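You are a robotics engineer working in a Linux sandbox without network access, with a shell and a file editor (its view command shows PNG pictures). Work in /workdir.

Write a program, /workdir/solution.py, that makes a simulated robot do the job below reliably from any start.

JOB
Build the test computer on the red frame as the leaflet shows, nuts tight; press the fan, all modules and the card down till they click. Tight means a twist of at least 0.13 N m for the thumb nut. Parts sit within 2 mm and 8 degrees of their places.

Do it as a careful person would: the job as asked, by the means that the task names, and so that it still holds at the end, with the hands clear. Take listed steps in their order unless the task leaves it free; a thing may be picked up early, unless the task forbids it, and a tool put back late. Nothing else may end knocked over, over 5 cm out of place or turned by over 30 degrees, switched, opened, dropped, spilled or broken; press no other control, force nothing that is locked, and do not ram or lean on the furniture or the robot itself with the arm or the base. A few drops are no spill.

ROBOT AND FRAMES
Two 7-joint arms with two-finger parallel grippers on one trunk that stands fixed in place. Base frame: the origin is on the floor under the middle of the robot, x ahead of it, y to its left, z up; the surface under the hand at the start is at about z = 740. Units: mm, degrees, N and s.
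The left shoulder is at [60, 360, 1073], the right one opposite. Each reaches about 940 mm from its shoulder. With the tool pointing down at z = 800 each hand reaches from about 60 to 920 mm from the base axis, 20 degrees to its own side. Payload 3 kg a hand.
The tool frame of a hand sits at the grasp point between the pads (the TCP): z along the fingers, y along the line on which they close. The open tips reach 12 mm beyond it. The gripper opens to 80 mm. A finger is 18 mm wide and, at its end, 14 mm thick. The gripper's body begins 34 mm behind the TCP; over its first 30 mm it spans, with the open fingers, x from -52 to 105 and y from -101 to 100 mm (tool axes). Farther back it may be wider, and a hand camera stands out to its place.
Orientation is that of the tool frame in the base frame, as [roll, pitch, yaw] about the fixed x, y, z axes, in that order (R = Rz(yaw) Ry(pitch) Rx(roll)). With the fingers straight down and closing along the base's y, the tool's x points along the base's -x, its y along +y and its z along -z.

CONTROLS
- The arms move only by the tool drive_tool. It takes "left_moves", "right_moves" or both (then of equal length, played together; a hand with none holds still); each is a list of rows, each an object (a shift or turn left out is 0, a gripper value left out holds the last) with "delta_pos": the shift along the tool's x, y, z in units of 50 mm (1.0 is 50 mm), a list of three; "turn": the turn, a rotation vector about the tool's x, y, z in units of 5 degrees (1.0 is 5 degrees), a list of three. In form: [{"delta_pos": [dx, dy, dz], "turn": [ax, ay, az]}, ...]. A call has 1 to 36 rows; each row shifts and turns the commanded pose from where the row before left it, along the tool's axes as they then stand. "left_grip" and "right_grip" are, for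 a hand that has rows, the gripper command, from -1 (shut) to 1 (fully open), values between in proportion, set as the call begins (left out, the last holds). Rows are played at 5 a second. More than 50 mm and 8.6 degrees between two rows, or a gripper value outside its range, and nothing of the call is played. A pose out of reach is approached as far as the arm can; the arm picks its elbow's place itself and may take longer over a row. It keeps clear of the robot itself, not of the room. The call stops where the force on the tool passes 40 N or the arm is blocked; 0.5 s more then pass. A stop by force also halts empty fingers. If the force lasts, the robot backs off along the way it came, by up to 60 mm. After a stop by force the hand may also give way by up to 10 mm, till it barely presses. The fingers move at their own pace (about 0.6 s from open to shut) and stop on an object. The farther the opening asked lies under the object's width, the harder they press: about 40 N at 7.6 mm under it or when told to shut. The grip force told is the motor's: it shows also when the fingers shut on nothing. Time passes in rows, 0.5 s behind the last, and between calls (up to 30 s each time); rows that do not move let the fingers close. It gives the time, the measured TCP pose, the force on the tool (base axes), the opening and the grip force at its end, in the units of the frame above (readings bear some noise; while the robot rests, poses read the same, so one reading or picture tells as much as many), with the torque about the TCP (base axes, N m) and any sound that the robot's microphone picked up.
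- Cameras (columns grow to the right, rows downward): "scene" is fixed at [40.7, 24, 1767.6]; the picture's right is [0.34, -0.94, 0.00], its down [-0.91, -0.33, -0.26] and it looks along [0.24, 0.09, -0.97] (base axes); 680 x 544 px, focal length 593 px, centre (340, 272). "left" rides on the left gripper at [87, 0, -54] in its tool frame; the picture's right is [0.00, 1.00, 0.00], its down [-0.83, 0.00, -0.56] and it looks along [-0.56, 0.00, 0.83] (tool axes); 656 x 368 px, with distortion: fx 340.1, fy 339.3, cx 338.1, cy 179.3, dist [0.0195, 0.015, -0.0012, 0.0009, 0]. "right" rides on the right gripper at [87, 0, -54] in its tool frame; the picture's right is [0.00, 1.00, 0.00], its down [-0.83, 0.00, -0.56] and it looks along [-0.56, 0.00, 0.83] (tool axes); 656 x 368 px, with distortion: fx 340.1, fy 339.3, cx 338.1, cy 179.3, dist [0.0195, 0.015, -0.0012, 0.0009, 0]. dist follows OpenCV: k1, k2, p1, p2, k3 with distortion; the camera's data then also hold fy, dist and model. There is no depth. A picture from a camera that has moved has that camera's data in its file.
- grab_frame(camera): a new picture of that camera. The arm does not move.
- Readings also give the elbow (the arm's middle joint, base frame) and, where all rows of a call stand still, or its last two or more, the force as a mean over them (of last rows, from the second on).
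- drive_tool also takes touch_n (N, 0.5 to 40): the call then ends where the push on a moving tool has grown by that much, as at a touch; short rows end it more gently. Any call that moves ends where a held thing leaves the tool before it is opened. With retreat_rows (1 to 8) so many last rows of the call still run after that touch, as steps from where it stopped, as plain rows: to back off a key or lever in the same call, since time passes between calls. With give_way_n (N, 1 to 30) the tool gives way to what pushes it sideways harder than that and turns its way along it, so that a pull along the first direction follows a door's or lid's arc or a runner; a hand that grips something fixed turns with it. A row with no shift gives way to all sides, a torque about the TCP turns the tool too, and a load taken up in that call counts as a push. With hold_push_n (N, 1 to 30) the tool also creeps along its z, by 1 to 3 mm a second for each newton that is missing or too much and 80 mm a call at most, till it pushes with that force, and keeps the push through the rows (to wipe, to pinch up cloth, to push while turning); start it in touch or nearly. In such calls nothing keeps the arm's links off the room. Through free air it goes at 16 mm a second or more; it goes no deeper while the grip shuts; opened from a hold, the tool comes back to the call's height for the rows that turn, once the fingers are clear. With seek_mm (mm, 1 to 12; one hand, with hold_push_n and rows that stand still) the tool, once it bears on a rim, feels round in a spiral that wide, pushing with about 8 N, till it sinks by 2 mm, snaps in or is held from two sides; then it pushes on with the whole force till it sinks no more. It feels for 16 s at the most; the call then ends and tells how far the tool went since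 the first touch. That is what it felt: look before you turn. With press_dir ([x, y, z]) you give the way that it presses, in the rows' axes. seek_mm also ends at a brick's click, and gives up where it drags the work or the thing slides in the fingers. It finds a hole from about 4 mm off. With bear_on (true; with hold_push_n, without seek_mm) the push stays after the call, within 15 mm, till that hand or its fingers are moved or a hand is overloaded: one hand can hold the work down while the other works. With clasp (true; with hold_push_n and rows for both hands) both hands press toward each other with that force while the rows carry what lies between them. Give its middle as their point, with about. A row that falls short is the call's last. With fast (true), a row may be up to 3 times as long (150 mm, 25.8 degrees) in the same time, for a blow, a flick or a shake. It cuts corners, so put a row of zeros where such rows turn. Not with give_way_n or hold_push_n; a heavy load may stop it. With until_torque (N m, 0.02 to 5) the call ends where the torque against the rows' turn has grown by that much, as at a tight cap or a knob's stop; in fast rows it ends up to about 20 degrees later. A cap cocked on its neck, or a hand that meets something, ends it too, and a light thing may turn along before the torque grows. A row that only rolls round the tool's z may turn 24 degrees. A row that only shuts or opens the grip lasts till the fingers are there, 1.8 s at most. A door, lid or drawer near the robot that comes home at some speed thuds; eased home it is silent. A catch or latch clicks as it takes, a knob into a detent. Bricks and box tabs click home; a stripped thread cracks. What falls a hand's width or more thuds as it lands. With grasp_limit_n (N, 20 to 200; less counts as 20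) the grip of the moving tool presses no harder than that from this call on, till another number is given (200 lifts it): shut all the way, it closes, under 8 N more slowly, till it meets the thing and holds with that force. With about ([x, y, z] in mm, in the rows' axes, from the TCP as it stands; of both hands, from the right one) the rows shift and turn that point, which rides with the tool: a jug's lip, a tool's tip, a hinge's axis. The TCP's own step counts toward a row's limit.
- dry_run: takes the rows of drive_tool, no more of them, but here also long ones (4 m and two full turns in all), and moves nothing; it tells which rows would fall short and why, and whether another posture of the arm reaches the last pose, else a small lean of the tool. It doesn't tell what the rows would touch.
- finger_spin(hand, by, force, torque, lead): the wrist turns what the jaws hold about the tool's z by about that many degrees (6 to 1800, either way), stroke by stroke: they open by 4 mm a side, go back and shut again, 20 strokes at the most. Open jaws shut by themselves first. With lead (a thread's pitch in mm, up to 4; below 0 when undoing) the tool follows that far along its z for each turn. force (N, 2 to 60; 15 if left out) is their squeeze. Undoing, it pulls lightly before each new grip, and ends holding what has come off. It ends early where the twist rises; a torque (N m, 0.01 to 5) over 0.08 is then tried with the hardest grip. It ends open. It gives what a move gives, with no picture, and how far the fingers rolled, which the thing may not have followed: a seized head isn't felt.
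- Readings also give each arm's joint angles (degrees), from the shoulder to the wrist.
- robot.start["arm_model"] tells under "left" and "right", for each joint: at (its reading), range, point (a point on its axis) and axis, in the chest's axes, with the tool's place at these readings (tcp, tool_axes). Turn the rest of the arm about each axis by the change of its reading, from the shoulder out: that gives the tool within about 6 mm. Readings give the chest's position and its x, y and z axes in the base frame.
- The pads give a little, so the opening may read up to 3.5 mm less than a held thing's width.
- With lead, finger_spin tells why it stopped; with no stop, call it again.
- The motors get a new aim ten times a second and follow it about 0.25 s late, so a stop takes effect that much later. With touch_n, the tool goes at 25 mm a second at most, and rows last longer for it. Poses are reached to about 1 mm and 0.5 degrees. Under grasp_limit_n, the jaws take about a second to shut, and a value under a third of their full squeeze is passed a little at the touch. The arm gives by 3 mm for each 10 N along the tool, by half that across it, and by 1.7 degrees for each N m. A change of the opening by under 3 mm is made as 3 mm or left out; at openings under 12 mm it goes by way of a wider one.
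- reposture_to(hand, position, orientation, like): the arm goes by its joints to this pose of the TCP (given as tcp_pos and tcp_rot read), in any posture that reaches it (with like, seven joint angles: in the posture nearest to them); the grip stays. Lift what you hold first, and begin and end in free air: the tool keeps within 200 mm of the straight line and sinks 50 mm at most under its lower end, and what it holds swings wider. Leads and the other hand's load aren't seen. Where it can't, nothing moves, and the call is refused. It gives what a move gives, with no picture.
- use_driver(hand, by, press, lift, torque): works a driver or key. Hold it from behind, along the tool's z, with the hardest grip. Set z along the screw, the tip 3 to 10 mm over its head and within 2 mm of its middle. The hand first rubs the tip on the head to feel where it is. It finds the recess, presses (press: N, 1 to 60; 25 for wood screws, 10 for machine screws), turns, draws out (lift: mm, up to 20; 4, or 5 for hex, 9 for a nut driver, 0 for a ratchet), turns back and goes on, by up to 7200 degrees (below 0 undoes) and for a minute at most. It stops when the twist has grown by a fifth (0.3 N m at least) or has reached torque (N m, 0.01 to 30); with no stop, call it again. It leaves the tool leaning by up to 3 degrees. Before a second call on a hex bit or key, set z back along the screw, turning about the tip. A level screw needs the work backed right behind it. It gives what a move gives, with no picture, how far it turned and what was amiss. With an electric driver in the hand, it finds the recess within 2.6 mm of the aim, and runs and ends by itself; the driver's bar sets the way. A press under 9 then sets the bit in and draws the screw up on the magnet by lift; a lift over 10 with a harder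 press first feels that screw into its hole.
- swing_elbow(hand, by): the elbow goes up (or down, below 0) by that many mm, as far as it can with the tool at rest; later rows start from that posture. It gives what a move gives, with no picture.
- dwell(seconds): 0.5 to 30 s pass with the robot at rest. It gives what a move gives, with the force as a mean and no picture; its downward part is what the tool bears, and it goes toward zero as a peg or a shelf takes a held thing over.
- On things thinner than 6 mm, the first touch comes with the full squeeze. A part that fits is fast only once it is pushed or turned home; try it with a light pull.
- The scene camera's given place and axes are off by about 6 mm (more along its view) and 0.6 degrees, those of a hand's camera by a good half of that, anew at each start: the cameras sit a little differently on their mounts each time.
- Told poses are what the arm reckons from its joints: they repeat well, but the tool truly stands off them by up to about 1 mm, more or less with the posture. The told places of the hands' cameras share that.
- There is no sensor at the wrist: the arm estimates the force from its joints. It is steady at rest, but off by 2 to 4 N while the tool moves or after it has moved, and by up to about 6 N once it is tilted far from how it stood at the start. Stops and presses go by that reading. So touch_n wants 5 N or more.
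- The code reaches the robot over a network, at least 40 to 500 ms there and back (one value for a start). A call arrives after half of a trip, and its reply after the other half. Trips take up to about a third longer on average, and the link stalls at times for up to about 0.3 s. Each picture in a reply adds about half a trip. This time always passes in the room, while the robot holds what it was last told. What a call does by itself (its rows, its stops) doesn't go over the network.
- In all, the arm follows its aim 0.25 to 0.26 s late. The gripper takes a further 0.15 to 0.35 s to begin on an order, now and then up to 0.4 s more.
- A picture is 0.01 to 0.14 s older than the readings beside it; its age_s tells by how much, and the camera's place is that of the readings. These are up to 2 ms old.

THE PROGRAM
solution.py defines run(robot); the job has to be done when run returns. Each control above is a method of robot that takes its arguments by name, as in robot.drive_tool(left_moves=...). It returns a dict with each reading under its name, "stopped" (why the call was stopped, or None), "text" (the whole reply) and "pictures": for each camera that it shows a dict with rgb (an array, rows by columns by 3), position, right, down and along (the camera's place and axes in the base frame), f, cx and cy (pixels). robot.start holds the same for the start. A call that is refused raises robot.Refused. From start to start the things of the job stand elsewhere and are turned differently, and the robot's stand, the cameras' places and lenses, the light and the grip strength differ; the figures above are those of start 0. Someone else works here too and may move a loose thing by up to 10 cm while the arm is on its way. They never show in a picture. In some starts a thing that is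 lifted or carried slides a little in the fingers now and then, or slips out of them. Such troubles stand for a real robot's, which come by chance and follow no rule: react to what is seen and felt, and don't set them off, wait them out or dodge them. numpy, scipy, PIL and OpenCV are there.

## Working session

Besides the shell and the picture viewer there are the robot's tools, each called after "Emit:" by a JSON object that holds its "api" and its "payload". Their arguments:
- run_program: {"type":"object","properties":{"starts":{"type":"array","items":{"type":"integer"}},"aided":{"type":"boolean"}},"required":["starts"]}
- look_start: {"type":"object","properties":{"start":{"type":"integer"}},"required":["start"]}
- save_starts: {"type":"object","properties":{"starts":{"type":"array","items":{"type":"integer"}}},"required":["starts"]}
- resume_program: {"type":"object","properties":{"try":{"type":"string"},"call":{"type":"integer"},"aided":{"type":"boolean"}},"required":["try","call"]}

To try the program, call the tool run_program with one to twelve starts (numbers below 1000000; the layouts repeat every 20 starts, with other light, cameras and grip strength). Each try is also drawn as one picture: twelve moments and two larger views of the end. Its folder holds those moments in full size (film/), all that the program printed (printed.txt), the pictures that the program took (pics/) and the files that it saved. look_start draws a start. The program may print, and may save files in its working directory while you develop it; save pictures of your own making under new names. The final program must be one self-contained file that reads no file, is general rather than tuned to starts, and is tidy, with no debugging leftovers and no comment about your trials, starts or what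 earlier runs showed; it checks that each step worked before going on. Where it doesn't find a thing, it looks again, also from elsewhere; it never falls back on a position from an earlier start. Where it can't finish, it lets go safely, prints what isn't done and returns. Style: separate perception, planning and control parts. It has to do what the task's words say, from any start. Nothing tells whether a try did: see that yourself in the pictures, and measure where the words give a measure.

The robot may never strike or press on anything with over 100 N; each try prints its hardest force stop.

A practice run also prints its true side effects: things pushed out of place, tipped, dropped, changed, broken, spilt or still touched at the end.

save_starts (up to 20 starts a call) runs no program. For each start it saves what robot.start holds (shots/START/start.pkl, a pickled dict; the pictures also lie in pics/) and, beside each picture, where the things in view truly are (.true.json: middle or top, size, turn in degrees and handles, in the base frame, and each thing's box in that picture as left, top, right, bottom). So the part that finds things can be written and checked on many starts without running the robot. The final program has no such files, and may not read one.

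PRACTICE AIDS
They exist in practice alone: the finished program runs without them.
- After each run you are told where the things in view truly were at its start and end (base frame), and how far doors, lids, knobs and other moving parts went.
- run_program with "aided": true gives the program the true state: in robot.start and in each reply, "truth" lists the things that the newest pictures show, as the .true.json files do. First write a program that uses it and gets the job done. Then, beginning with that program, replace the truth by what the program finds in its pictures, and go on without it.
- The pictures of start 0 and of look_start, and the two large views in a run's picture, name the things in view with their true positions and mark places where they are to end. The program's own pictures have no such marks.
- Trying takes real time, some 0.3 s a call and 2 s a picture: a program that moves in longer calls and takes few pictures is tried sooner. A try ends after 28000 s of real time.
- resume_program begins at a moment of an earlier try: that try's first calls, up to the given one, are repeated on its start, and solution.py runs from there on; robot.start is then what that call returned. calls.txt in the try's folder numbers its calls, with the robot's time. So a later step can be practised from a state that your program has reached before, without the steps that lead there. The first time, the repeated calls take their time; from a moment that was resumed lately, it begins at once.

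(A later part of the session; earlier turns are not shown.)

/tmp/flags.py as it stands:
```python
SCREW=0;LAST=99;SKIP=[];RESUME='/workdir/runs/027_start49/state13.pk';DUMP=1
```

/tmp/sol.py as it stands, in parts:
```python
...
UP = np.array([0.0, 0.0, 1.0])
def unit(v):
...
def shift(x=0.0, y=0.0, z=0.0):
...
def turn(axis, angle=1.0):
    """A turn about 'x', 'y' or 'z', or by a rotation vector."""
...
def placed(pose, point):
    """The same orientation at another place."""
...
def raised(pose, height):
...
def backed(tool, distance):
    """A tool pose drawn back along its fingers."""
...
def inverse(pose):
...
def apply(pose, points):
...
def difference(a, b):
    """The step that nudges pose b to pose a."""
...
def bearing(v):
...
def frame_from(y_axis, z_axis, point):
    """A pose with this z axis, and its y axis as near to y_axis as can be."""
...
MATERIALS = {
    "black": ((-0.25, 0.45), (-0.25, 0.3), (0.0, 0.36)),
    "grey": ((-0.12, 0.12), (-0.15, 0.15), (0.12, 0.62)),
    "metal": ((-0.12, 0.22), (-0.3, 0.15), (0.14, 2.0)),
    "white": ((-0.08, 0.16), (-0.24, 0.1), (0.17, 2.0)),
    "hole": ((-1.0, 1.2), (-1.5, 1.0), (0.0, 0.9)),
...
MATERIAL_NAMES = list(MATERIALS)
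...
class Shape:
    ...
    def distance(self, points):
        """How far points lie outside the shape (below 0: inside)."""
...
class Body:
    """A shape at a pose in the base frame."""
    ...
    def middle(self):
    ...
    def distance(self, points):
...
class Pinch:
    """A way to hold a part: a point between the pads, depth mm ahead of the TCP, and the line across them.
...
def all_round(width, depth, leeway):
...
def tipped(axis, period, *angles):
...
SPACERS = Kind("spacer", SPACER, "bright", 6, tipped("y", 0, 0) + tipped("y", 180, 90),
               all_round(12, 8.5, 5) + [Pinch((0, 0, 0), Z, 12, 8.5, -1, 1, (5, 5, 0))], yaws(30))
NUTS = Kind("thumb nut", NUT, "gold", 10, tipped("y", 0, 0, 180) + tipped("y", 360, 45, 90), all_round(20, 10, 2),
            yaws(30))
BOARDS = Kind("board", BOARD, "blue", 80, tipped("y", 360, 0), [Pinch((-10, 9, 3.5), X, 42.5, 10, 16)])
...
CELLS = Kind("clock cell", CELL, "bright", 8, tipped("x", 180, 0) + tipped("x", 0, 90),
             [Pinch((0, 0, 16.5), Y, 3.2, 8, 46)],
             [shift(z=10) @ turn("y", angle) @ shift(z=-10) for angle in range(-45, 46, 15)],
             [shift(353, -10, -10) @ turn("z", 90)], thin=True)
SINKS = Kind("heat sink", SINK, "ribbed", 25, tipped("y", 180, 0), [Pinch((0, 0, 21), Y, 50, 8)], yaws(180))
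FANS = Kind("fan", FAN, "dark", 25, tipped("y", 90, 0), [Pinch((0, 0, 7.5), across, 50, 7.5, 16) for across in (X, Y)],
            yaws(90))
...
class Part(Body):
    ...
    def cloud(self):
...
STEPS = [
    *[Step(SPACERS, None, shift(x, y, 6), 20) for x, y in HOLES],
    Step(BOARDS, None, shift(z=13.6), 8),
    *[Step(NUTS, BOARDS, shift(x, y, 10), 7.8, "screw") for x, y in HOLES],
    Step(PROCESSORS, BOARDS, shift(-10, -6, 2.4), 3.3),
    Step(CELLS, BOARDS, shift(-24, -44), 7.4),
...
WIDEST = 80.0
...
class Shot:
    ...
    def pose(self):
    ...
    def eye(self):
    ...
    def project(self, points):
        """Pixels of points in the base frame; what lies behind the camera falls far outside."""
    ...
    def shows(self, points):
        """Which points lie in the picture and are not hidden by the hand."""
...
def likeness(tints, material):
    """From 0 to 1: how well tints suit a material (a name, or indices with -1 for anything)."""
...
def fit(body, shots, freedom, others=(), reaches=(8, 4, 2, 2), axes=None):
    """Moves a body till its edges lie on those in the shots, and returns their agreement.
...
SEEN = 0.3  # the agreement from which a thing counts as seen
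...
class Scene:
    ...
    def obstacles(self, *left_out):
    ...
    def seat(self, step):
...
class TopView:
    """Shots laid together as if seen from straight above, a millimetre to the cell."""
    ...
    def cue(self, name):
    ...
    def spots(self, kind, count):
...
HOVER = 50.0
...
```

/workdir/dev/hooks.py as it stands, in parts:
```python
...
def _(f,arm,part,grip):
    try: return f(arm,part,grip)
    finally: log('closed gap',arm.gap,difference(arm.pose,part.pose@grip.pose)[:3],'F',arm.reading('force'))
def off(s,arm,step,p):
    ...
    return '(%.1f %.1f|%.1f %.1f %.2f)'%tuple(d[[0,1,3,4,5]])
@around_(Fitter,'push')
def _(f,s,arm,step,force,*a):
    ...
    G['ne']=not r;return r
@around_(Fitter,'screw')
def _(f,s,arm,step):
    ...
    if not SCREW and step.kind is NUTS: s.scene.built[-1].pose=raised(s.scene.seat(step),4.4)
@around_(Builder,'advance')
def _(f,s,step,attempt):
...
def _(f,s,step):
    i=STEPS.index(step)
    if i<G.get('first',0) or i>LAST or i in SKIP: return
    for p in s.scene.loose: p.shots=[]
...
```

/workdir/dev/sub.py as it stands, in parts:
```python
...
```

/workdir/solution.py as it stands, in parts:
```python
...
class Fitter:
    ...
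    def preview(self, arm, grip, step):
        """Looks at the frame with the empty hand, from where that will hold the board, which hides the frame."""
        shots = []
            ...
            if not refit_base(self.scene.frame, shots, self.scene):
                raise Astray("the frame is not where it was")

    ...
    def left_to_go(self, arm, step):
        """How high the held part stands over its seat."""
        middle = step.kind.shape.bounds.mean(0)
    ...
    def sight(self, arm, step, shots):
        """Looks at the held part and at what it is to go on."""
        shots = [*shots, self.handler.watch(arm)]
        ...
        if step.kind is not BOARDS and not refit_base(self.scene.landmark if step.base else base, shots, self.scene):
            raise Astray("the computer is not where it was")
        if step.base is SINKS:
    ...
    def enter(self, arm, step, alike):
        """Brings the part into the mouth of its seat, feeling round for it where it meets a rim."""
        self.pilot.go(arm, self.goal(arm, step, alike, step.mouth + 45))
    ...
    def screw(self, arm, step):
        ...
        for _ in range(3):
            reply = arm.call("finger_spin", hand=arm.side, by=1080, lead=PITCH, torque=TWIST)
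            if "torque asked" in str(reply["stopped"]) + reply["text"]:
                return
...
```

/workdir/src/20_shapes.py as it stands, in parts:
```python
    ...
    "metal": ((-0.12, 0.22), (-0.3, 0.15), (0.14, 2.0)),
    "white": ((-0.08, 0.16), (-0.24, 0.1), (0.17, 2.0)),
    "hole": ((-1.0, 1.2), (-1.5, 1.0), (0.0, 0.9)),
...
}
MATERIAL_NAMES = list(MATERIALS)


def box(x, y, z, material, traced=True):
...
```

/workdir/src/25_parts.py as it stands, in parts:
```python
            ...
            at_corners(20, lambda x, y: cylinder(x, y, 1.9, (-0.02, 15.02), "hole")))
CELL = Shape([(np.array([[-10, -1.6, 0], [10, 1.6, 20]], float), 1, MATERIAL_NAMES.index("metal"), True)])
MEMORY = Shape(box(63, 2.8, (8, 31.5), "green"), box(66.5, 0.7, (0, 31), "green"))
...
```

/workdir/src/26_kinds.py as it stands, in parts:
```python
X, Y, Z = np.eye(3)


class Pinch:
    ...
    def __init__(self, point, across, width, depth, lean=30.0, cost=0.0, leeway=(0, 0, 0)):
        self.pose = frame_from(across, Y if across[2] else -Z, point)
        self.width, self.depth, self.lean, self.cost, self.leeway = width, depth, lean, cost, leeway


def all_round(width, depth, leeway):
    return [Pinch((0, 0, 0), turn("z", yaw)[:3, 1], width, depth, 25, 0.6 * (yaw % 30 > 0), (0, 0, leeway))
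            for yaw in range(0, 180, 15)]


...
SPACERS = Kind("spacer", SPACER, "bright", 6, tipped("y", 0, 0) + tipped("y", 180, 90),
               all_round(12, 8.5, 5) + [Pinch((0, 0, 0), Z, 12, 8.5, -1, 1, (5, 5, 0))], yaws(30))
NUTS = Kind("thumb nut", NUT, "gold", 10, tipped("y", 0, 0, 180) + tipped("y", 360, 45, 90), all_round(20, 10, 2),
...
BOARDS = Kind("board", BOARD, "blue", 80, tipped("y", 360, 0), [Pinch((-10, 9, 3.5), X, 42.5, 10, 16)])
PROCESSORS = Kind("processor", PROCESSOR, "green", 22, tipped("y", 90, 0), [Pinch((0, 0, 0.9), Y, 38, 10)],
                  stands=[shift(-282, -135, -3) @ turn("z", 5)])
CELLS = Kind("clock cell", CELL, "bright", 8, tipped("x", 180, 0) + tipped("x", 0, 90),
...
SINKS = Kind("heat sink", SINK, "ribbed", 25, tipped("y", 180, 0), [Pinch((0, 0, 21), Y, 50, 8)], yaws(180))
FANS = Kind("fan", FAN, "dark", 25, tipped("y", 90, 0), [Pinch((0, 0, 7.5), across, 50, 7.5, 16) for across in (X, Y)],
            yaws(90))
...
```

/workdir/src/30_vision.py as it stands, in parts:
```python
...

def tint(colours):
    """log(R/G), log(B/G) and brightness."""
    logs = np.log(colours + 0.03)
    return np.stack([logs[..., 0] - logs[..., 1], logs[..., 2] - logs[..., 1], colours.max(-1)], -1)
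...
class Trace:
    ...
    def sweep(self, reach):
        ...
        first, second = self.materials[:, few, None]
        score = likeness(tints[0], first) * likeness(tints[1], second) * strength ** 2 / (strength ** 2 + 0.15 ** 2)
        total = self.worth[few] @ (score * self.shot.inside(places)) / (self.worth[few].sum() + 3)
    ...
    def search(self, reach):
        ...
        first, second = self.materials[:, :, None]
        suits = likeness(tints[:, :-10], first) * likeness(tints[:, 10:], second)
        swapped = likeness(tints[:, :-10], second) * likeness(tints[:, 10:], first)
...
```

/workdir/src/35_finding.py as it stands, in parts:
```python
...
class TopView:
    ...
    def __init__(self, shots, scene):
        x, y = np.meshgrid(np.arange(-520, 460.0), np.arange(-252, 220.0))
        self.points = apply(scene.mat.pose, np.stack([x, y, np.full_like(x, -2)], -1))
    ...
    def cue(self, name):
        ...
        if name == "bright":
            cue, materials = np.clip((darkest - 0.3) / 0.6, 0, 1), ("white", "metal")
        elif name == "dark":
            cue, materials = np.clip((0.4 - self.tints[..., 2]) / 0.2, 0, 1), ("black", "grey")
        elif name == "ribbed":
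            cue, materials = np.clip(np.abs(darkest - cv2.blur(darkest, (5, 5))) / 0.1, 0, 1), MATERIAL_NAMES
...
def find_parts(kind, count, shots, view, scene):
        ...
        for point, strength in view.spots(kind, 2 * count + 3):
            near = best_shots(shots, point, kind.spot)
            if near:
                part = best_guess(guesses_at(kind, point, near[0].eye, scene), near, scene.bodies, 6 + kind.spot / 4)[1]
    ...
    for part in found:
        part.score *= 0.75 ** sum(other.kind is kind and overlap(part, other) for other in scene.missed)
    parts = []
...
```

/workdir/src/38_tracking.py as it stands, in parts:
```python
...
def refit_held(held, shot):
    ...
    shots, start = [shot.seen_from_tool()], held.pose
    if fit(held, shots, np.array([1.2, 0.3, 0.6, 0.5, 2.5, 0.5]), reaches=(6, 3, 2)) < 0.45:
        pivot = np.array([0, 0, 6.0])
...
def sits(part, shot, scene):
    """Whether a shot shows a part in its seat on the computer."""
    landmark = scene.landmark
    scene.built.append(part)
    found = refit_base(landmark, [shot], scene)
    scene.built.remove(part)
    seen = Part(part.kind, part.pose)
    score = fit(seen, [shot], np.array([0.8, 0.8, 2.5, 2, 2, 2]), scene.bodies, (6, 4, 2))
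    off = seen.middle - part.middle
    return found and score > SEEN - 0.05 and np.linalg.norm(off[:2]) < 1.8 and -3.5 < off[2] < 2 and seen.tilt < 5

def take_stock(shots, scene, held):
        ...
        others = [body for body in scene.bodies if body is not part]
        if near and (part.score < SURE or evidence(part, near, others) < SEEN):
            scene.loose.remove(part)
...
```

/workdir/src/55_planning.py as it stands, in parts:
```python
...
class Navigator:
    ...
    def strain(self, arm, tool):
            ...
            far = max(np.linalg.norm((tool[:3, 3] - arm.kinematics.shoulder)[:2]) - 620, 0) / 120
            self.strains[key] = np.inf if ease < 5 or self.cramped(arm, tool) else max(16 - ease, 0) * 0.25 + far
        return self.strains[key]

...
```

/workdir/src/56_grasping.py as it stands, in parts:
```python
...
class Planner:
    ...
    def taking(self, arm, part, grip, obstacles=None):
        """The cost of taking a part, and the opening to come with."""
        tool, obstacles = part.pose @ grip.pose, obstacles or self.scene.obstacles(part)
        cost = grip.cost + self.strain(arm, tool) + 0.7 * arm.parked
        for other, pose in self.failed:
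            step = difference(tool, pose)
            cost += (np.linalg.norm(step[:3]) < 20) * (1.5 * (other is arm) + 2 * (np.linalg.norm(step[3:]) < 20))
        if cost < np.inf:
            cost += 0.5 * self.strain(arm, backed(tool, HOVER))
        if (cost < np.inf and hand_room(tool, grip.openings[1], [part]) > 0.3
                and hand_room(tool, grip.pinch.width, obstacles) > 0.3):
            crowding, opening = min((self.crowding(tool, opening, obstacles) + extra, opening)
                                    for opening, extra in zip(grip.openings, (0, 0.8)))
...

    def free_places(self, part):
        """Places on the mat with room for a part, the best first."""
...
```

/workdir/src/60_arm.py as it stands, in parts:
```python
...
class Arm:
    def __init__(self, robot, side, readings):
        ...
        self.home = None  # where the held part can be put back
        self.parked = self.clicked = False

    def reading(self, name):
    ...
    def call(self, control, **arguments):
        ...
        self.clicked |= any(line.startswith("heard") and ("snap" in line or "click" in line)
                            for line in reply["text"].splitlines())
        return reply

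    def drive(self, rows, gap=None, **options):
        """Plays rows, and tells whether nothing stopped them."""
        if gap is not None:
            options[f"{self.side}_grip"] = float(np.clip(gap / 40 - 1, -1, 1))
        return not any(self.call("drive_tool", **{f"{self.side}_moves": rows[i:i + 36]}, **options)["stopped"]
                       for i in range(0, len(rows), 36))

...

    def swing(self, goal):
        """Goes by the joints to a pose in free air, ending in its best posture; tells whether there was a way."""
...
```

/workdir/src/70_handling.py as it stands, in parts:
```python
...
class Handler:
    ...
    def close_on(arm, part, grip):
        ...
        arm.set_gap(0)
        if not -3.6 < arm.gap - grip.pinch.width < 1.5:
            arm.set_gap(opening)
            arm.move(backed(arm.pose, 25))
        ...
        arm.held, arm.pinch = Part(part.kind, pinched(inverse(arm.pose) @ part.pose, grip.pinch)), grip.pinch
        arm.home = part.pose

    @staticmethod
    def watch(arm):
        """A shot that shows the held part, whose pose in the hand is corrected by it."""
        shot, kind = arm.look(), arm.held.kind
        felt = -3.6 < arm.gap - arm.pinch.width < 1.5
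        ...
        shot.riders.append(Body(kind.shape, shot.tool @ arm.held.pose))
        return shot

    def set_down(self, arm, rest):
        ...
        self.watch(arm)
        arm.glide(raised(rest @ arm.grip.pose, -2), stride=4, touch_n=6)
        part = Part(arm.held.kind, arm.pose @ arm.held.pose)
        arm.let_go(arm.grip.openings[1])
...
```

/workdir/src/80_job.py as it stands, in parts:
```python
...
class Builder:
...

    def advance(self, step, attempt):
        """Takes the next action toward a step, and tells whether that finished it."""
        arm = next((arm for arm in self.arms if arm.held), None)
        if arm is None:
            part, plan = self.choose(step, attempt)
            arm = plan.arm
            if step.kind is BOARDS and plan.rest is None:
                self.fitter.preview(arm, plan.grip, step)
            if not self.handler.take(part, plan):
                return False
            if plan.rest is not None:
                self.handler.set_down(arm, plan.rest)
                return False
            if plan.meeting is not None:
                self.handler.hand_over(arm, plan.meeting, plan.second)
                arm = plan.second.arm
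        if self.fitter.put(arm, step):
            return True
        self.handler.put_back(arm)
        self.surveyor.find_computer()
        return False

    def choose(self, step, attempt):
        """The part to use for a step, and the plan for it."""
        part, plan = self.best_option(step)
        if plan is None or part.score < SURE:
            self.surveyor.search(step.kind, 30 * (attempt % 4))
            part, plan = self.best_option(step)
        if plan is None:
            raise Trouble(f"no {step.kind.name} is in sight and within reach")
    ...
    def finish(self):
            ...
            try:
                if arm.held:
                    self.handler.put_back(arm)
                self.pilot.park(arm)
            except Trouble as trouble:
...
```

View /tmp/m1.png

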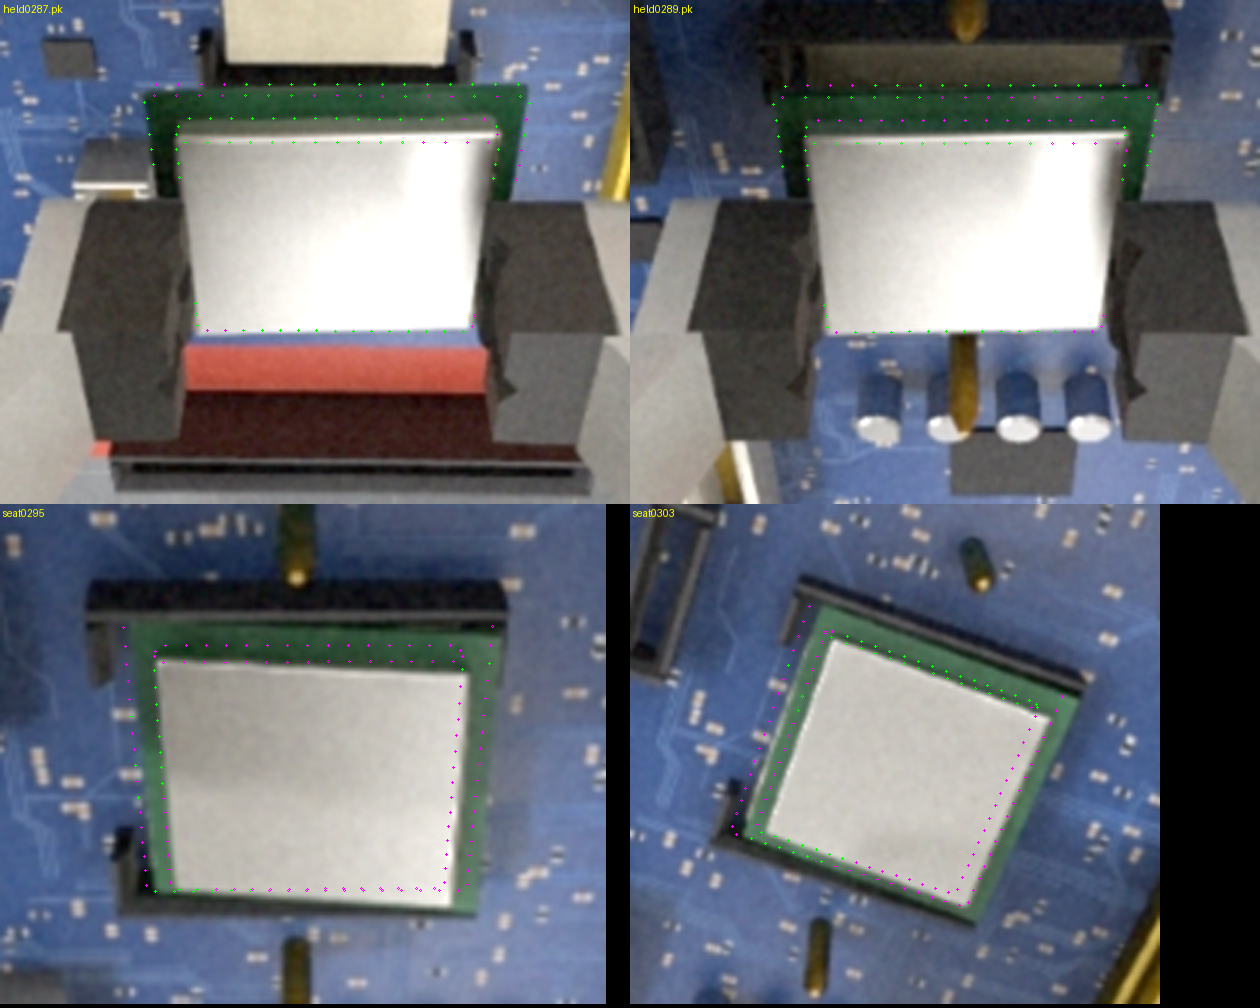

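```bash
cd /workdir
cat > /tmp/a1.py <<'E'
from t_plan import *
i,c,sc,A_,_=load('027_start57/state03');st=pickle.load(open('/workdir/runs/027_start57/start.pkl','rb'))
arms=[A(s,st) for s in ('left','right')];pl=Planner(Navigator(sc,arms))
p=[p for p in sc.loose if p.kind is SPACERS][0];print(p.pose[:3,3],apply(inverse(sc.mat.pose),p.middle))
for b in sc.obstacles(p):
    d=b.distance(p.middle[None])[0]
    if d<120: print(getattr(getattr(b,'kind',0),'name','fix'),d,b.middle)
G=grips(p);print(len(G));n=0
for g in G:
    t=p.pose@g.pose
    r=[hand_room(t,g.openings[1],[b]) for b in sc.obstacles(p)]
    if min(r)>-0.5:
        n+=1
        if n<12: print('%.1f'%g.cost,int(lean_of(t)),int(bearing(t[:3,0])),'%.1f'%min(r),[pl.strain(a,t) for a in arms],[pl.taking(a,p,g) for a in arms], min(lean_of(al@g.pose) for al in p.kind.alike))
print(n)
ims=[]
S,sc,held=load('027_start46/stock0020');take_stock(S,sc,held)
pt=np.array([637,-345,757.])
for s in best_shots(S,pt,25,3):
    c=s.project(pt).astype(int);print(c);ims.append((draw(s,[],zoom=3,box_=(max(c[0]-80,0),max(c[1]-70,0),c[0]+80,c[1]+70)),'fan'))
V=TopView(S,sc);print([(p.round(),round(float(s),2)) for p,s in V.spots(FANS,5)])
S,sc,held=load('027_start57/stock0117');p=[p for p in sc.loose if p.kind is NUTS and p.middle[0]<240][0]
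for s in best_shots(S,p.middle,10): print(s.shows(p.cloud).mean(),evidence(p,[s],[]));ims.append((draw(s,[p],zoom=5,pad=30),'nut'))
save(ims,3)
E
dev/py /tmp/a1.py
```

```text
[ 326.94 -215.39  753.82] [293.2  -99.29  -3.98]
fix 6.020077276869415 [426.02  77.88 712.79]
fix 8.187640679791372 [403.45  38.37 755.8 ]
drive 90.45531475136528 [ 466.32 -232.51  782.16]
memory module 108.93975746900041 [ 461.81 -129.9   763.4 ]
memory module 78.26706490597942 [ 461.45 -175.94  763.16]
card 85.21234108772177 [ 203.17 -206.51  746.84]
power module 48.47852701477788 [ 273.25 -188.6   768.54]
fan 87.3829465659418 [ 274.6  -317.04  751.42]
clock cell 99.21517908085268 [ 417.16 -275.21  757.18]
thumb nut 79.40185700109585 [ 320.05 -126.25  755.32]
1560
0.6 0 -164 1.1 [np.float64(0.11841336986235168), 0.0] [(inf, None), (inf, None)] 0.0
0.6 0 15 1.1 [np.float64(0.11841336986235168), 0.0] [(inf, None), (inf, None)] 0.0
0.7 7 -164 1.1 [np.float64(0.11685622831178648), 1.2936451502035977] [(inf, None), (inf, None)] 7.500000000000012
0.7 7 15 1.1 [np.float64(0.11685622831178648), 1.4811221511732335] [(inf, None), (inf, None)] 7.500000000000012
0.7 7 -164 0.3 [np.float64(0.11998622204351458), 0.030431282380595448] [(inf, None), (inf, None)] 7.500000000000012
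0.7 7 15 0.3 [np.float64(0.11998622204351458), 0.02987594930609916] [(inf, None), (inf, None)] 7.500000000000012
1.0 14 -164 0.3 [np.float64(0.11534105305865315), inf] [(inf, None), (inf, None)] 14.999999999999996
1.0 14 15 0.1 [np.float64(0.11534105305865315), inf] [(inf, None), (inf, None)] 14.999999999999996
1.2 0 -164 1.1 [np.float64(0.11841336986235168), 0.0] [(inf, None), (inf, None)] 0.0
1.2 0 15 1.1 [np.float64(0.11841336986235168), 0.0] [(inf, None), (inf, None)] 0.0
1.3 7 -164 1.1 [np.float64(0.11685622831178648), 1.3220073256574651] [(inf, None), (inf, None)] 7.500000000000012
62
[255 258]
[ 50 265]
[(array([277., 236., 755.]), 1.0), (array([277., 173., 755.]), 0.96), (array([ 277., -166.,  756.]), 0.95), (array([277., -49., 755.]), 0.94), (array([277.,  32., 755.]), 0.93)]
1.0 0.25661500542631405
```

View /tmp/m1.png

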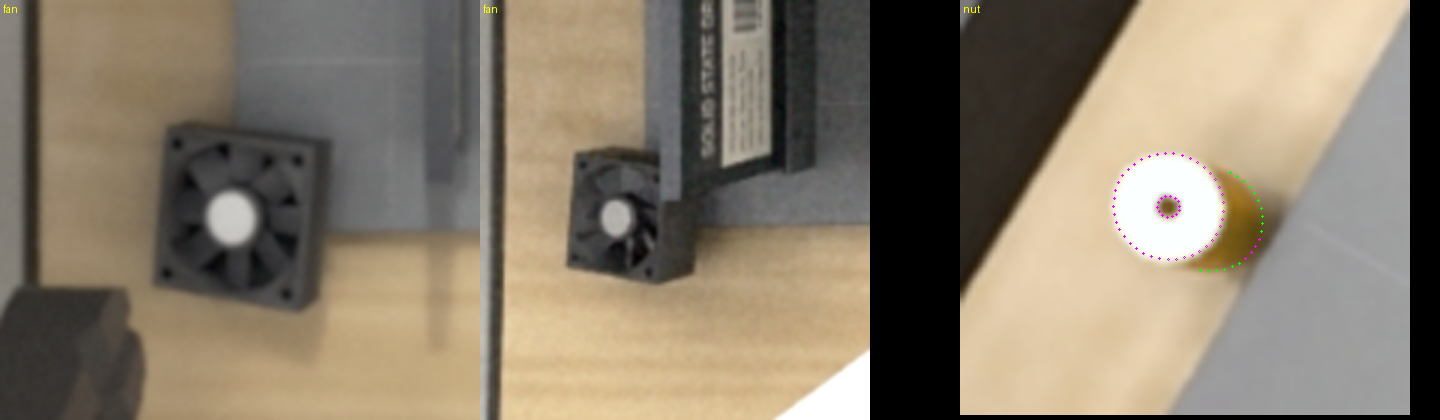

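```bash
cd /workdir && cat > src/75_fitting.py <<'E'
# ----------------------------------------------------------------------------
# Control, fourth part: putting a held part in its seat and making it fast
# ----------------------------------------------------------------------------

HUNT = [(0, 0), (0, 0), (1, 0), (-1, 0)]  # where to aim beside a seat, try by try
PITCH = 0.7  # of the studs' thread
TWIST = 0.22  # N m, well over what counts as tight
STROKE = 288


class Fitter:
    def __init__(self, handler, surveyor):
        self.handler, self.surveyor = handler, surveyor
        self.pilot, self.planner, self.scene = handler.pilot, handler.planner, handler.scene
        self.arm = self.placed = None  # a part that is in its seat but not yet checked, and who put it there
        self.fast = False

    def preview(self, arm, grip, step):
        """Looks at the frame with the empty hand, from where that will hold the board, which hides the frame."""
        shots = []
        for height in (130, 60):
            self.pilot.go(arm, raised(self.scene.seat(step) @ grip.pose, height), WIDEST)
            shots.append(arm.look())
            if not refit_base(self.scene.frame, shots, self.scene):
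                raise Astray("the frame is not where it was")

    def put(self, arm, step):
        """Brings the held part into its seat, and tells whether that could be done as it is held."""
        cost, alike = self.planner.seating(arm, arm.grip, step, arm.pose, slack=12)
        if cost == np.inf or not self.enter(arm, step, alike):
            return False
        if not step.fastening and self.left_to_go(arm, step) > 1.5:
            arm.bear(25, self.left_to_go(arm, step) + 2)
        height = self.left_to_go(arm, step) if step.fastening else 0
        self.arm, self.fast = arm, not step.fastening
        self.placed = Part(step.kind, raised(self.scene.seat(step) @ alike, height))
        self.scene.built.append(self.placed)
        return True

    def goal(self, arm, step, alike, height=0.0):
        return raised(self.scene.seat(step) @ alike @ arm.grip.pose, height)

    def left_to_go(self, arm, step):
        """How high the held part stands over its seat."""
        middle = step.kind.shape.bounds.mean(0)
        return float(apply(arm.pose @ arm.held.pose, middle)[2] - apply(self.scene.seat(step), middle)[2])

    def sight(self, arm, step, shots):
        """Looks at the held part and at what it is to go on."""
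        shots = [*shots, self.handler.watch(arm)]
        base = self.scene.base(step)
        if step.kind is not BOARDS and not refit_base(self.scene.landmark if step.base else base, shots, self.scene):
            raise Astray("the computer is not where it was")
        if step.base is SINKS:
            fit(base, shots, np.array([0.5, 0.5, 0.1, 0.1, 0.1, 1.0]), self.scene.bodies, (4, 2))
        return shots

    def entered(self, arm, step, goal):
        return self.left_to_go(arm, step) < max(step.mouth - 2.4, 1.7) and np.linalg.norm(difference(goal, arm.pose)[3:]) < 3

    def enter(self, arm, step, alike):
        """Brings the part into the mouth of its seat, feeling round for it where it meets a rim."""
        self.pilot.go(arm, self.goal(arm, step, alike, step.mouth + 45))
        shots = self.sight(arm, step, [])
        for x, y in HUNT:
            if not arm.firm or self.planner.strain(arm, self.goal(arm, step, alike)) == np.inf:
                break
            arm.move(self.goal(arm, step, alike, step.mouth + 5), stride=20, touch_n=20)
            self.sight(arm, step, shots)
            goal, shots = self.goal(arm, step, alike, step.mouth + 3), []
            arm.settle(shift(*x * unit(np.cross(goal[:3, 1], -UP)) + y * goal[:3, 1]) @ goal)
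            arm.touch_down(self.left_to_go(arm, step) + 5, 14)
            if not self.entered(arm, step, goal) and self.left_to_go(arm, step) < step.mouth - 0.3:
                arm.bear(24, 3)
            if not self.entered(arm, step, goal):
                arm.relieve()
                arm.drive([{}] * 3, hold_push_n=12, seek_mm=3, press_dir=(-UP @ arm.pose[:3, :3]).tolist())
            if self.entered(arm, step, goal):
                return True
            arm.move(placed(goal, (*arm.pose[:2, 3], goal[2, 3] + 4)), stride=5)
        arm.move(raised(arm.pose, 30))
        return False

    def secure(self, step):
        """Makes the placed part fast, lets it go and checks it: by the click, by the twist, or else by eye."""
        arm, part = self.arm, self.placed
        if not self.fast:
            if arm.held and step.fastening == "click" and arm.pinch.cost > 0:
                self.release(arm)
            if not arm.held:
                self.regrip(arm, part)
            self.fast = self.screw(arm, step) if step.fastening == "screw" else self.press(arm)
        self.release(arm)
        if not self.fast:
            raise Trouble(f"the {step.kind.name} does not get fast")
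        part.pose = placed(part.pose, (*part.pose[:2, 3], self.scene.seat(step)[2, 3])) if step.fastening else part.pose
        if not step.fastening:
            self.inspect(arm, part)
        self.placed = None

    def release(self, arm):
        """Takes the load off the placed part, lets it go, and draws the hand up."""
        if arm.held:
            arm.relieve()
            roomy = hand_room(arm.pose, arm.grip.release, self.scene.obstacles(self.placed)) > 0.3
            arm.let_go(arm.grip.release if roomy else arm.pinch.width + 2.2)
        if arm.pose[2, 3] < self.placed.cloud[:, 2].max() + 25:
            arm.move(raised(arm.pose, 15), stride=5, touch_n=25)
            arm.move(raised(arm.pose, 35))

    def inspect(self, arm, part):
        """Looks whether the placed part is in its seat, also from farther off and from the side."""
        if not sits(part, arm.look(), self.scene):
            for view in ((130 + part.shape.radius, 34, 0), (130 + part.shape.radius, 10, 70 * arm.inward)):
                if any(sits(part, shot, self.scene) for shot in self.surveyor.views(arm, (part.middle, *view))):
                    return
            self.scene.built.remove(part)
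            self.placed = None
            raise Lost(f"the {part.kind.name} does not sit in its seat", part.middle)

    def regrip(self, arm, part):
        """Takes hold of the placed part again, over its middle."""
        plan = self.planner.regrip(arm, part)
        self.pilot.go(arm, backed(part.pose @ plan.grip.pose, HOVER), plan.opening)
        self.inspect(arm, part)
        self.pilot.go(arm, backed(part.pose @ plan.grip.pose, HOVER), plan.opening)
        self.handler.close_on(arm, part, plan.grip)

    @staticmethod
    def press(arm):
        """Presses the held part down till it clicks: steadily, and then with a short thrust on top."""
        for thrust in (4, 7, 10):
            arm.bear(37, 9)
            if not arm.clicked:
                arm.drive(arm.rows_to(raised(arm.pose, -thrust)) + [{}])
            if arm.clicked:
                return True
        return False

    def screw(self, arm, step):
        """Runs the nut down its stud in long strokes of the wrist, then tightens it; tells whether it is tight."""
        nut, width = apply(arm.pose @ arm.held.pose, (0, 0, 0)), arm.pinch.width
        strokes = 7 if self.left_to_go(arm, step) > 3 else 0

        def upright():
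            return frame_from(arm.pose[:3, 1], -UP, (*nut[:2], self.placed.pose[2, 3] + 10.5))

        def roll(angle):
            count = int(abs(angle) / 24.01) + 1
            return [{"turn": [0, 0, angle / count / 5]}] * count

        arm.relieve()
        arm.let_go(width + 5.5)
        for _ in range(strokes):
            back = arm.kinematics.high[6] - 30 - arm.angles[6]
            if not arm.drive([{}] + arm.rows_to(upright()) + roll(-back), gap=width + 5.5):
                return False
            arm.settle(upright(), 0.6)
            if not arm.drive([{}, {}] + roll(STROKE), gap=width - 3, until_torque=0.35):
                break
            self.placed.pose = raised(self.placed.pose, -PITCH * STROKE / 360)
        arm.drive([{}] + arm.rows_to(upright()) + roll(arm.angles[6]), gap=width + 5.5)
        for _ in range(3):
            reply = arm.call("finger_spin", hand=arm.side, by=1080, lead=PITCH, torque=TWIST)
            if "torque asked" in str(reply["stopped"]) + reply["text"]:
                return True
        return False
E
cat > /tmp/e.py <<'E'
from sub import *
# arm
sub('60','''        self.parked = self.clicked = False
''','''        self.parked = False
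        self.firm = self.clicked = False  # whether the held part's pose is known, and whether it has clicked
        self.idle = np.zeros(3)  # the force that was read just before the held part touched down
''')
sub('60','''                            for line in reply["text"].splitlines())
        return reply
''','''                            for line in reply["text"].splitlines())
        if self.held and "left the tool" in str(reply["stopped"]):
            self.lose()
        return reply

    def lose(self):
        kind, self.held, self.pinch = self.held.kind, None, None
        raise Lost(f"the {kind.name} is no longer in the hand", self.pose[:3, 3], self.home[:3, 3])
''')
sub('60','''    def swing(self''','''    def touch_down(self, depth, force):
        """Goes straight down till the tool meets this force, by depth at the most."""
        self.idle = self.reading("force")
        self.drive(self.rows_to(raised(self.pose, -depth), 2.0), touch_n=force)

    def lean(self, plumb, down):
        """One small step under load, which also takes back the sideways drift that the load brings."""
        aside = 0.5 * (plumb - self.pose[:3, 3]) + 0.1 * (self.reading("force") - self.idle)
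        return self.drive(self.rows_to(shift(*np.clip(aside[:2], -1, 1), -down) @ self.pose) + [{}, {}])

    def bear(self, force, depth):
        """Presses down ever harder till this force is read, a click is heard, or the tool has sunk by depth."""
        plumb = self.pose[:3, 3]
        for _ in range(16):
            missing = force - self.reading("force")[2]
            if self.clicked or missing < 1 or plumb[2] - self.pose[2, 3] > depth:
                return
            if not self.lean(plumb, np.clip(0.3 * missing, 0.8, 3.5)):
                return

    def relieve(self):
        """Comes up till the tool barely presses."""
        plumb = self.pose[:3, 3]
        for _ in range(5):
            load = (self.reading("force") - self.idle)[2]
            if load < 4.5 or not self.lean(plumb, -0.3 * load):
                return

    def swing(self''')
# handling
sub('70','''        if not -3.6 < arm.gap - grip.pinch.width < 1.5:
''','''        if not grip.pinch.feels_right(arm.gap):
''')
sub('70','''        arm.home = part.pose
''','''        arm.home, arm.idle, arm.firm, arm.clicked = part.pose, arm.reading("force"), True, False
''')
cut('70','        shot, kind = arm.look()','        return shot','''        shot = arm.look()
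        seen, empty = refit_held(arm.held, shot), arm.gap < SHUT
        if empty and not (seen and arm.pinch.feels_right(0)):
            arm.lose()
        arm.firm = seen or arm.pinch.feels_right(arm.gap)
        shot.riders.append(Body(arm.held.shape, shot.tool @ arm.held.pose))
''')
sub('70','''        arm.glide(raised(rest @ arm.grip.pose, -2), stride=4, touch_n=6)
''','''        arm.idle = arm.reading("force")
        arm.glide(raised(rest @ arm.grip.pose, -2), stride=4, touch_n=6)
        arm.relieve()
''')
sub('26','''self.leeway = width, depth, lean, cost, leeway
''','''self.leeway = width, depth, lean, cost, leeway

    def feels_right(self, gap):
        """Whether the fingers' opening suits the pinch, as the pads give a little."""
        return -3.6 < gap - self.width < 1.5 and (gap > SHUT or self.width < 2)
''')
sub('26','X, Y, Z = np.eye(3)\n','X, Y, Z = np.eye(3)\nSHUT = 0.7  # the opening of fingers with nothing between them is less than this\n')
sub('26','''def all_round(width, depth, leeway):
    return [Pinch((0, 0, 0), turn("z", yaw)[:3, 1], width, depth, 25, 0.6 * (yaw % 30 > 0), (0, 0, leeway))
            for yaw in range(0, 180, 15)]
''','''def all_round(width, depth, leeway, asides=(0,)):
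    return [Pinch(aside * turn("z", yaw)[:3, 0], turn("z", yaw)[:3, 1], width, depth, 10 if aside else 25,
                  0.6 * (yaw % 30 > 0) + 1.5 * abs(aside), (0, 0, leeway))
            for yaw in range(0, 180, 15) for aside in asides]
''')
sub('26','all_round(12, 8.5, 5) +','all_round(12, 8.5, 5, (0, 3, -3)) +')
sub('26','''[Pinch((0, 0, 0.9), Y, 38, 10)],
''','''
                  [Pinch((0, 0, 0.9), Y, 38, 10), Pinch((0, 0, 3.2), Y, 31.4, 10.9, 10, 3)],
''')
sub('26','tipped("y", 90, 0), \n','tipped("y", 90, 0),\n')
sub('26','FAN, "dark", 25,','FAN, "hub", 8,')
sub('38','reaches=(6, 3, 2)) < 0.45:','reaches=(6, 3, 2)) < 0.45 and held.kind is not CELLS:')
cut('38','    landmark = scene.landmark\n','    seen = Part(','''    found = refit_base(scene.frame if part.kind is BOARDS else scene.landmark, [shot], scene)
''')
sub('38','and seen.tilt < 5','and seen.tilt < part.tilt + 5')
sub('38','evidence(part, near, others) < SEEN)','evidence(part, near, others) < SEEN - 0.08)')
# glare
sub('30','''

def tint(colours):''','''
    def suit(self, tints, material):
        """Like likeness, but glare that whitens the picture suits any shiny material."""
        glare = (np.abs(tints - tint(self.lens.balance)) < 0.05).all(-1) & np.isin(material, SHINY)
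        return np.maximum(likeness(tints, material), 0.8 * glare)


def tint(colours):''')
sub('30','likeness(tints[0], first) * likeness(tints[1], second) * strength ** 2 / (strength ** 2 + 0.15 ** 2)','self.shot.suit(tints[0], first) * self.shot.suit(tints[1], second) / (1 + (0.15 / (strength + 1e-6)) ** 2)')
sub('30','suits = likeness(tints[:, :-10], first) * likeness(tints[:, 10:], second)','suits = self.shot.suit(tints[:, :-10], first) * self.shot.suit(tints[:, 10:], second)')
sub('20','MATERIAL_NAMES = list(MATERIALS)\n','MATERIAL_NAMES = list(MATERIALS)\nSHINY = [MATERIAL_NAMES.index(name) for name in ("gold", "ring")]\n')
sub('20','''    "white": (''','''    "steel": ((-0.12, 0.22), (-0.3, 0.15), (0.3, 2.0)),
    "white": (''')
sub('25','MATERIAL_NAMES.index("metal"), True)])','MATERIAL_NAMES.index("steel"), True)])')
sub('35','''        elif name == "ribbed":''','''        elif name == "hub":
            return self.cue("bright") * np.minimum(2 * cv2.blur(self.cue("dark"), (41, 41)), 1) ** 2
        elif name == "ribbed":''')
sub('35','''("white", "metal")
''','''("white", "metal", "steel")
''')
sub('35','np.arange(-252, 220.0)','np.arange(-244, 220.0)')
sub('35','''            near = best_shots(shots, point, kind.spot)
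''','''            near = best_shots(shots, point, 0.6 * kind.shape.radius)
''')
sub('35','part.score *= 0.75 **','part.score *= 0.7 **')
# planner
sub('56','''        if (cost < np.inf and hand_room(tool, grip.openings[1], [part]) > 0.3
                and hand_room(tool, grip.pinch.width, obstacles) > 0.3):
''','''        if cost < np.inf:
            cost += 3 * max(1.5 - hand_room(tool, grip.pinch.width, obstacles), 0) ** 2
        if cost < np.inf and hand_room(tool, grip.openings[1], [part]) > 0.3:
''')
sub('56','''        tool, obstacles = part.pose @ grip.pose, obstacles or self.scene.obstacles(part)
        cost = grip.cost + self.strain(arm, tool) + 0.7 * arm.parked
''','''        tool, obstacles = part.pose @ grip.pose, obstacles or self.scene.obstacles(part)
        closing = hand_room(tool, grip.pinch.width, obstacles)
        if closing < 0.2:
            return np.inf, None
        cost = grip.cost + 2 * max(1.5 - closing, 0) + self.strain(arm, tool) + 0.7 * arm.parked
''')
sub('56','''        if cost < np.inf:
            cost += 3 * max(1.5 - hand_room(tool, grip.pinch.width, obstacles), 0) ** 2
''','')
sub('56','(1.5 * (other is arm) + 2 *','(3 * (other is arm) + 2 *')
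sub('56','''    def free_places(self''','''    def regrip(self, arm, part):
        """How to take hold of a part in its seat, to press or turn it."""
        best, obstacles = Plan(np.inf), self.scene.obstacles(part)
        for grip in grips(part):
            if grip.pinch.cost == 0 and lean_of(grip.pose) <= min(grip.pinch.lean, 8):
                tool, opening = part.pose @ grip.pose, grip.openings[1]
                if hand_room(tool, opening, obstacles) < 0.3:
                    opening = grip.pinch.width + 2.5
                cost = grip.cost + self.strain(arm, tool) + np.linalg.norm(difference(tool, arm.pose)[3:]) / 100
                cost += self.crowding(tool, opening, obstacles, -1.5)
                best = min(best, Plan(cost, arm, grip, opening), key=lambda plan: plan.cost)
        return best

    def free_places(self''')
sub('75','''        self.pilot.go(arm, backed(part.pose @ plan.grip.pose, HOVER), plan.opening)
        self.inspect''','''        if plan.grip is None:
            raise Trouble(f"the {part.kind.name} cannot be held in its seat")
        self.pilot.go(arm, backed(part.pose @ plan.grip.pose, HOVER), plan.opening)
        self.inspect''')
sub('55','''            self.strains[key] = np.inf if ease < 5 or self.cramped(arm, tool) else max(16 - ease, 0) * 0.25 + far
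''','''            across = max(max(340 - np.linalg.norm((tool[:3, 3] - other.kinematics.shoulder)[:2]), 0) / 12
                         for other in self.arms if other is not arm)
            cost = max(16 - ease, 0) * 0.25 + far + across
            self.strains[key] = np.inf if ease < 5 or self.cramped(arm, tool) else cost
''')
# job
cut('80','    def advance(','    def choose(','''    def advance(self, step, attempt):
        """Takes the next actions toward a step, and tells whether they finished it."""
        if self.fitter.placed is None:
            arm = next((arm for arm in self.arms if arm.held), None) or self.fetch(step, attempt)
            if arm is None:
                return False
            if not self.fitter.put(arm, step):
                self.handler.put_back(arm)
                self.surveyor.find_computer()
                return False
        self.fitter.secure(step)
        return True

    def fetch(self, step, attempt):
        """Takes a part for a step, and returns the arm that holds it ready, or None if it had to be set down first."""
        part, plan = self.choose(step, attempt)
        if step.kind is BOARDS and plan.rest is None:
            self.fitter.preview(plan.arm, plan.grip, step)
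        if not self.handler.take(part, plan):
            return None
        if plan.rest is not None:
            self.handler.set_down(plan.arm, plan.rest)
            return None
        if plan.meeting is not None:
            self.handler.hand_over(plan.arm, plan.meeting, plan.second)
            return plan.second.arm
        return plan.arm

''')
sub('80','''                if arm.held:
                    self.handler.put_back(arm)
''','''                if self.fitter.placed is not None and arm is self.fitter.arm:
                    self.fitter.release(arm)
                elif arm.held:
                    self.handler.put_back(arm)
''')
# hooks
cut('dev/hooks.py',"@around_(Fitter,'push')","@around_(Builder,'advance')",'''def state(arm):
    s,step=G['b'].fitter,G['step']
    return ('left %.1f '%s.left_to_go(arm,step)+off(s,arm,step,arm.pose) if arm.held else str(arm.pose[:3,3]))+' F%s gap %.1f'%(arm.reading('force'),arm.gap)
for n_ in ('touch_down','bear','relieve'):
    @around_(Arm,n_)
    def _(f,arm,*a,n_=n_):
        c=G['calls'];b=state(arm);f(arm,*a)
        if G['calls']>c: log(n_,G['calls']-c,*([b.split('F')[0],'->'] if n_=='touch_down' else []),state(arm))
@around_(Fitter,'entered')
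def _(f,s,arm,step,goal):
    r=f(s,arm,step,goal)
    if G.get('seek'): log('after seek',r,state(arm))
    G['seek']=False;return r
@around_(Arm,'drive')
def _(f,arm,rows,gap=None,**k):
    r=f(arm,rows,gap,**k);G['seek']='seek_mm' in k
    if 'until_torque' in k: log('stroke',r,state(arm),arm.reading('ft_torque').tolist())
    return r
@around_(Fitter,'screw')
def _(f,s,arm,step):
    if SCREW: return f(s,arm,step)
    return True
@around_(Fitter,'secure')
def _(f,s,step):
    p=s.placed;f(s,step)
    if step.fastening: sits(p,s.arm.look(),s.scene)
    if not SCREW and step.kind is NUTS: p.pose=raised(s.scene.seat(step),4.4)
''')
sub('dev/hooks.py',"    i=STEPS.index(step)\n","    i=STEPS.index(step);G['step']=step\n")
sub('dev/hooks.py',"""    try: return f(arm,part,grip)
    finally: log('closed gap',arm.gap,""","""    try: return f(arm,part,grip)
    finally: log('closed gap',G.get('shut'),""")
sub('dev/hooks.py',"@around_(Fitter,'screw')","""@around_(Arm,'set_gap')
def _(f,arm,gap):
    f(arm,gap)
    if gap==0: G['shut']=arm.gap
@around_(Fitter,'screw')""")
E
dev/py /tmp/e.py; grep -n "^PROCESSORS" -A3 src/26*; cat dev/t_find.py
```

```text
61:PROCESSORS = Kind("processor", PROCESSOR, "green", 22, tipped("y", 90, 0),
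62-                  [Pinch((0, 0, 0.9), Y, 38, 10), Pinch((0, 0, 3.2), Y, 31.4, 10.9, 10, 3)],
63-                  stands=[shift(-282, -135, -3) @ turn("z", 5)])
64-CELLS = Kind("clock cell", CELL, "bright", 8, tipped("x", 180, 0) + tipped("x", 0, 90),
from tools import *
NAMES={'nylon spacer':SPACERS,'thumb nut':NUTS,'blue main board':BOARDS,'processor':PROCESSORS,'alloy heat sink':SINKS,'test drive':DRIVES,'clock cell':CELLS,'cooler fan':FANS,'green memory module':MEMORIES,'power module':POWERS,'network card':CARDS}
def one(k,S,F,T):
    t0=time.time();sc=Scene();sc.lay_out(F);V=TopView(S,sc);out=[]
    for kind,n in KIT.items():
        P=find_parts(kind,n,S,V,sc);sc.loose+=P[:n];tr=[t for t in T if NAMES.get(t['name']) is kind];r=[]
        for i,p in enumerate(P[:n+1]):
            d=[np.linalg.norm(np.array(t['centre'])[:2]-p.middle[:2]) for t in tr]
            s='%d'%(p.score*100)
            if i>=n: s='('+s+')'
            elif d:
                t=tr[np.argmin(d)];tilt=angle_between(p.pose[:3,2],UP)
                if kind is SPACERS: tilt=min(tilt,180-tilt);t=dict(t,tilt=min(t['tilt'],180-t['tilt']))
                if min(d)>4: s+='!%d'%min(d)
                elif abs(tilt-t['tilt'])>6: s+='/t%d:%d'%(tilt,t['tilt'])
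            r.append(s)
        out.append(kind.name[-4:]+' '+' '.join(r)+' MISS'*max(0,n-len(P)))
    im=(np.clip(V.colours,0,1)**0.8*255).astype('uint8');im=np.ascontiguousarray(im)
    for p in sc.loose:
        q=apply(inverse(sc.mat.pose),p.cloud)[:,:2]+(480,300);cv2.polylines(im,[cv2.convexHull(q.astype(np.int32))],True,(255,0,255))
    cv2.imwrite(f'/tmp/top{k}.png',im[...,::-1])
    return f'{k} {time.time()-t0:.0f}s '+' | '.join(out)
def job(k): return one(k,*survey(k))
if __name__=='__main__':
    from multiprocessing import Pool
    cv2.setNumThreads(1)
    for r in Pool(2).imap(job,[int(a) for a in sys.argv[1:]] or LAYOUTS): print(r,flush=True)
```

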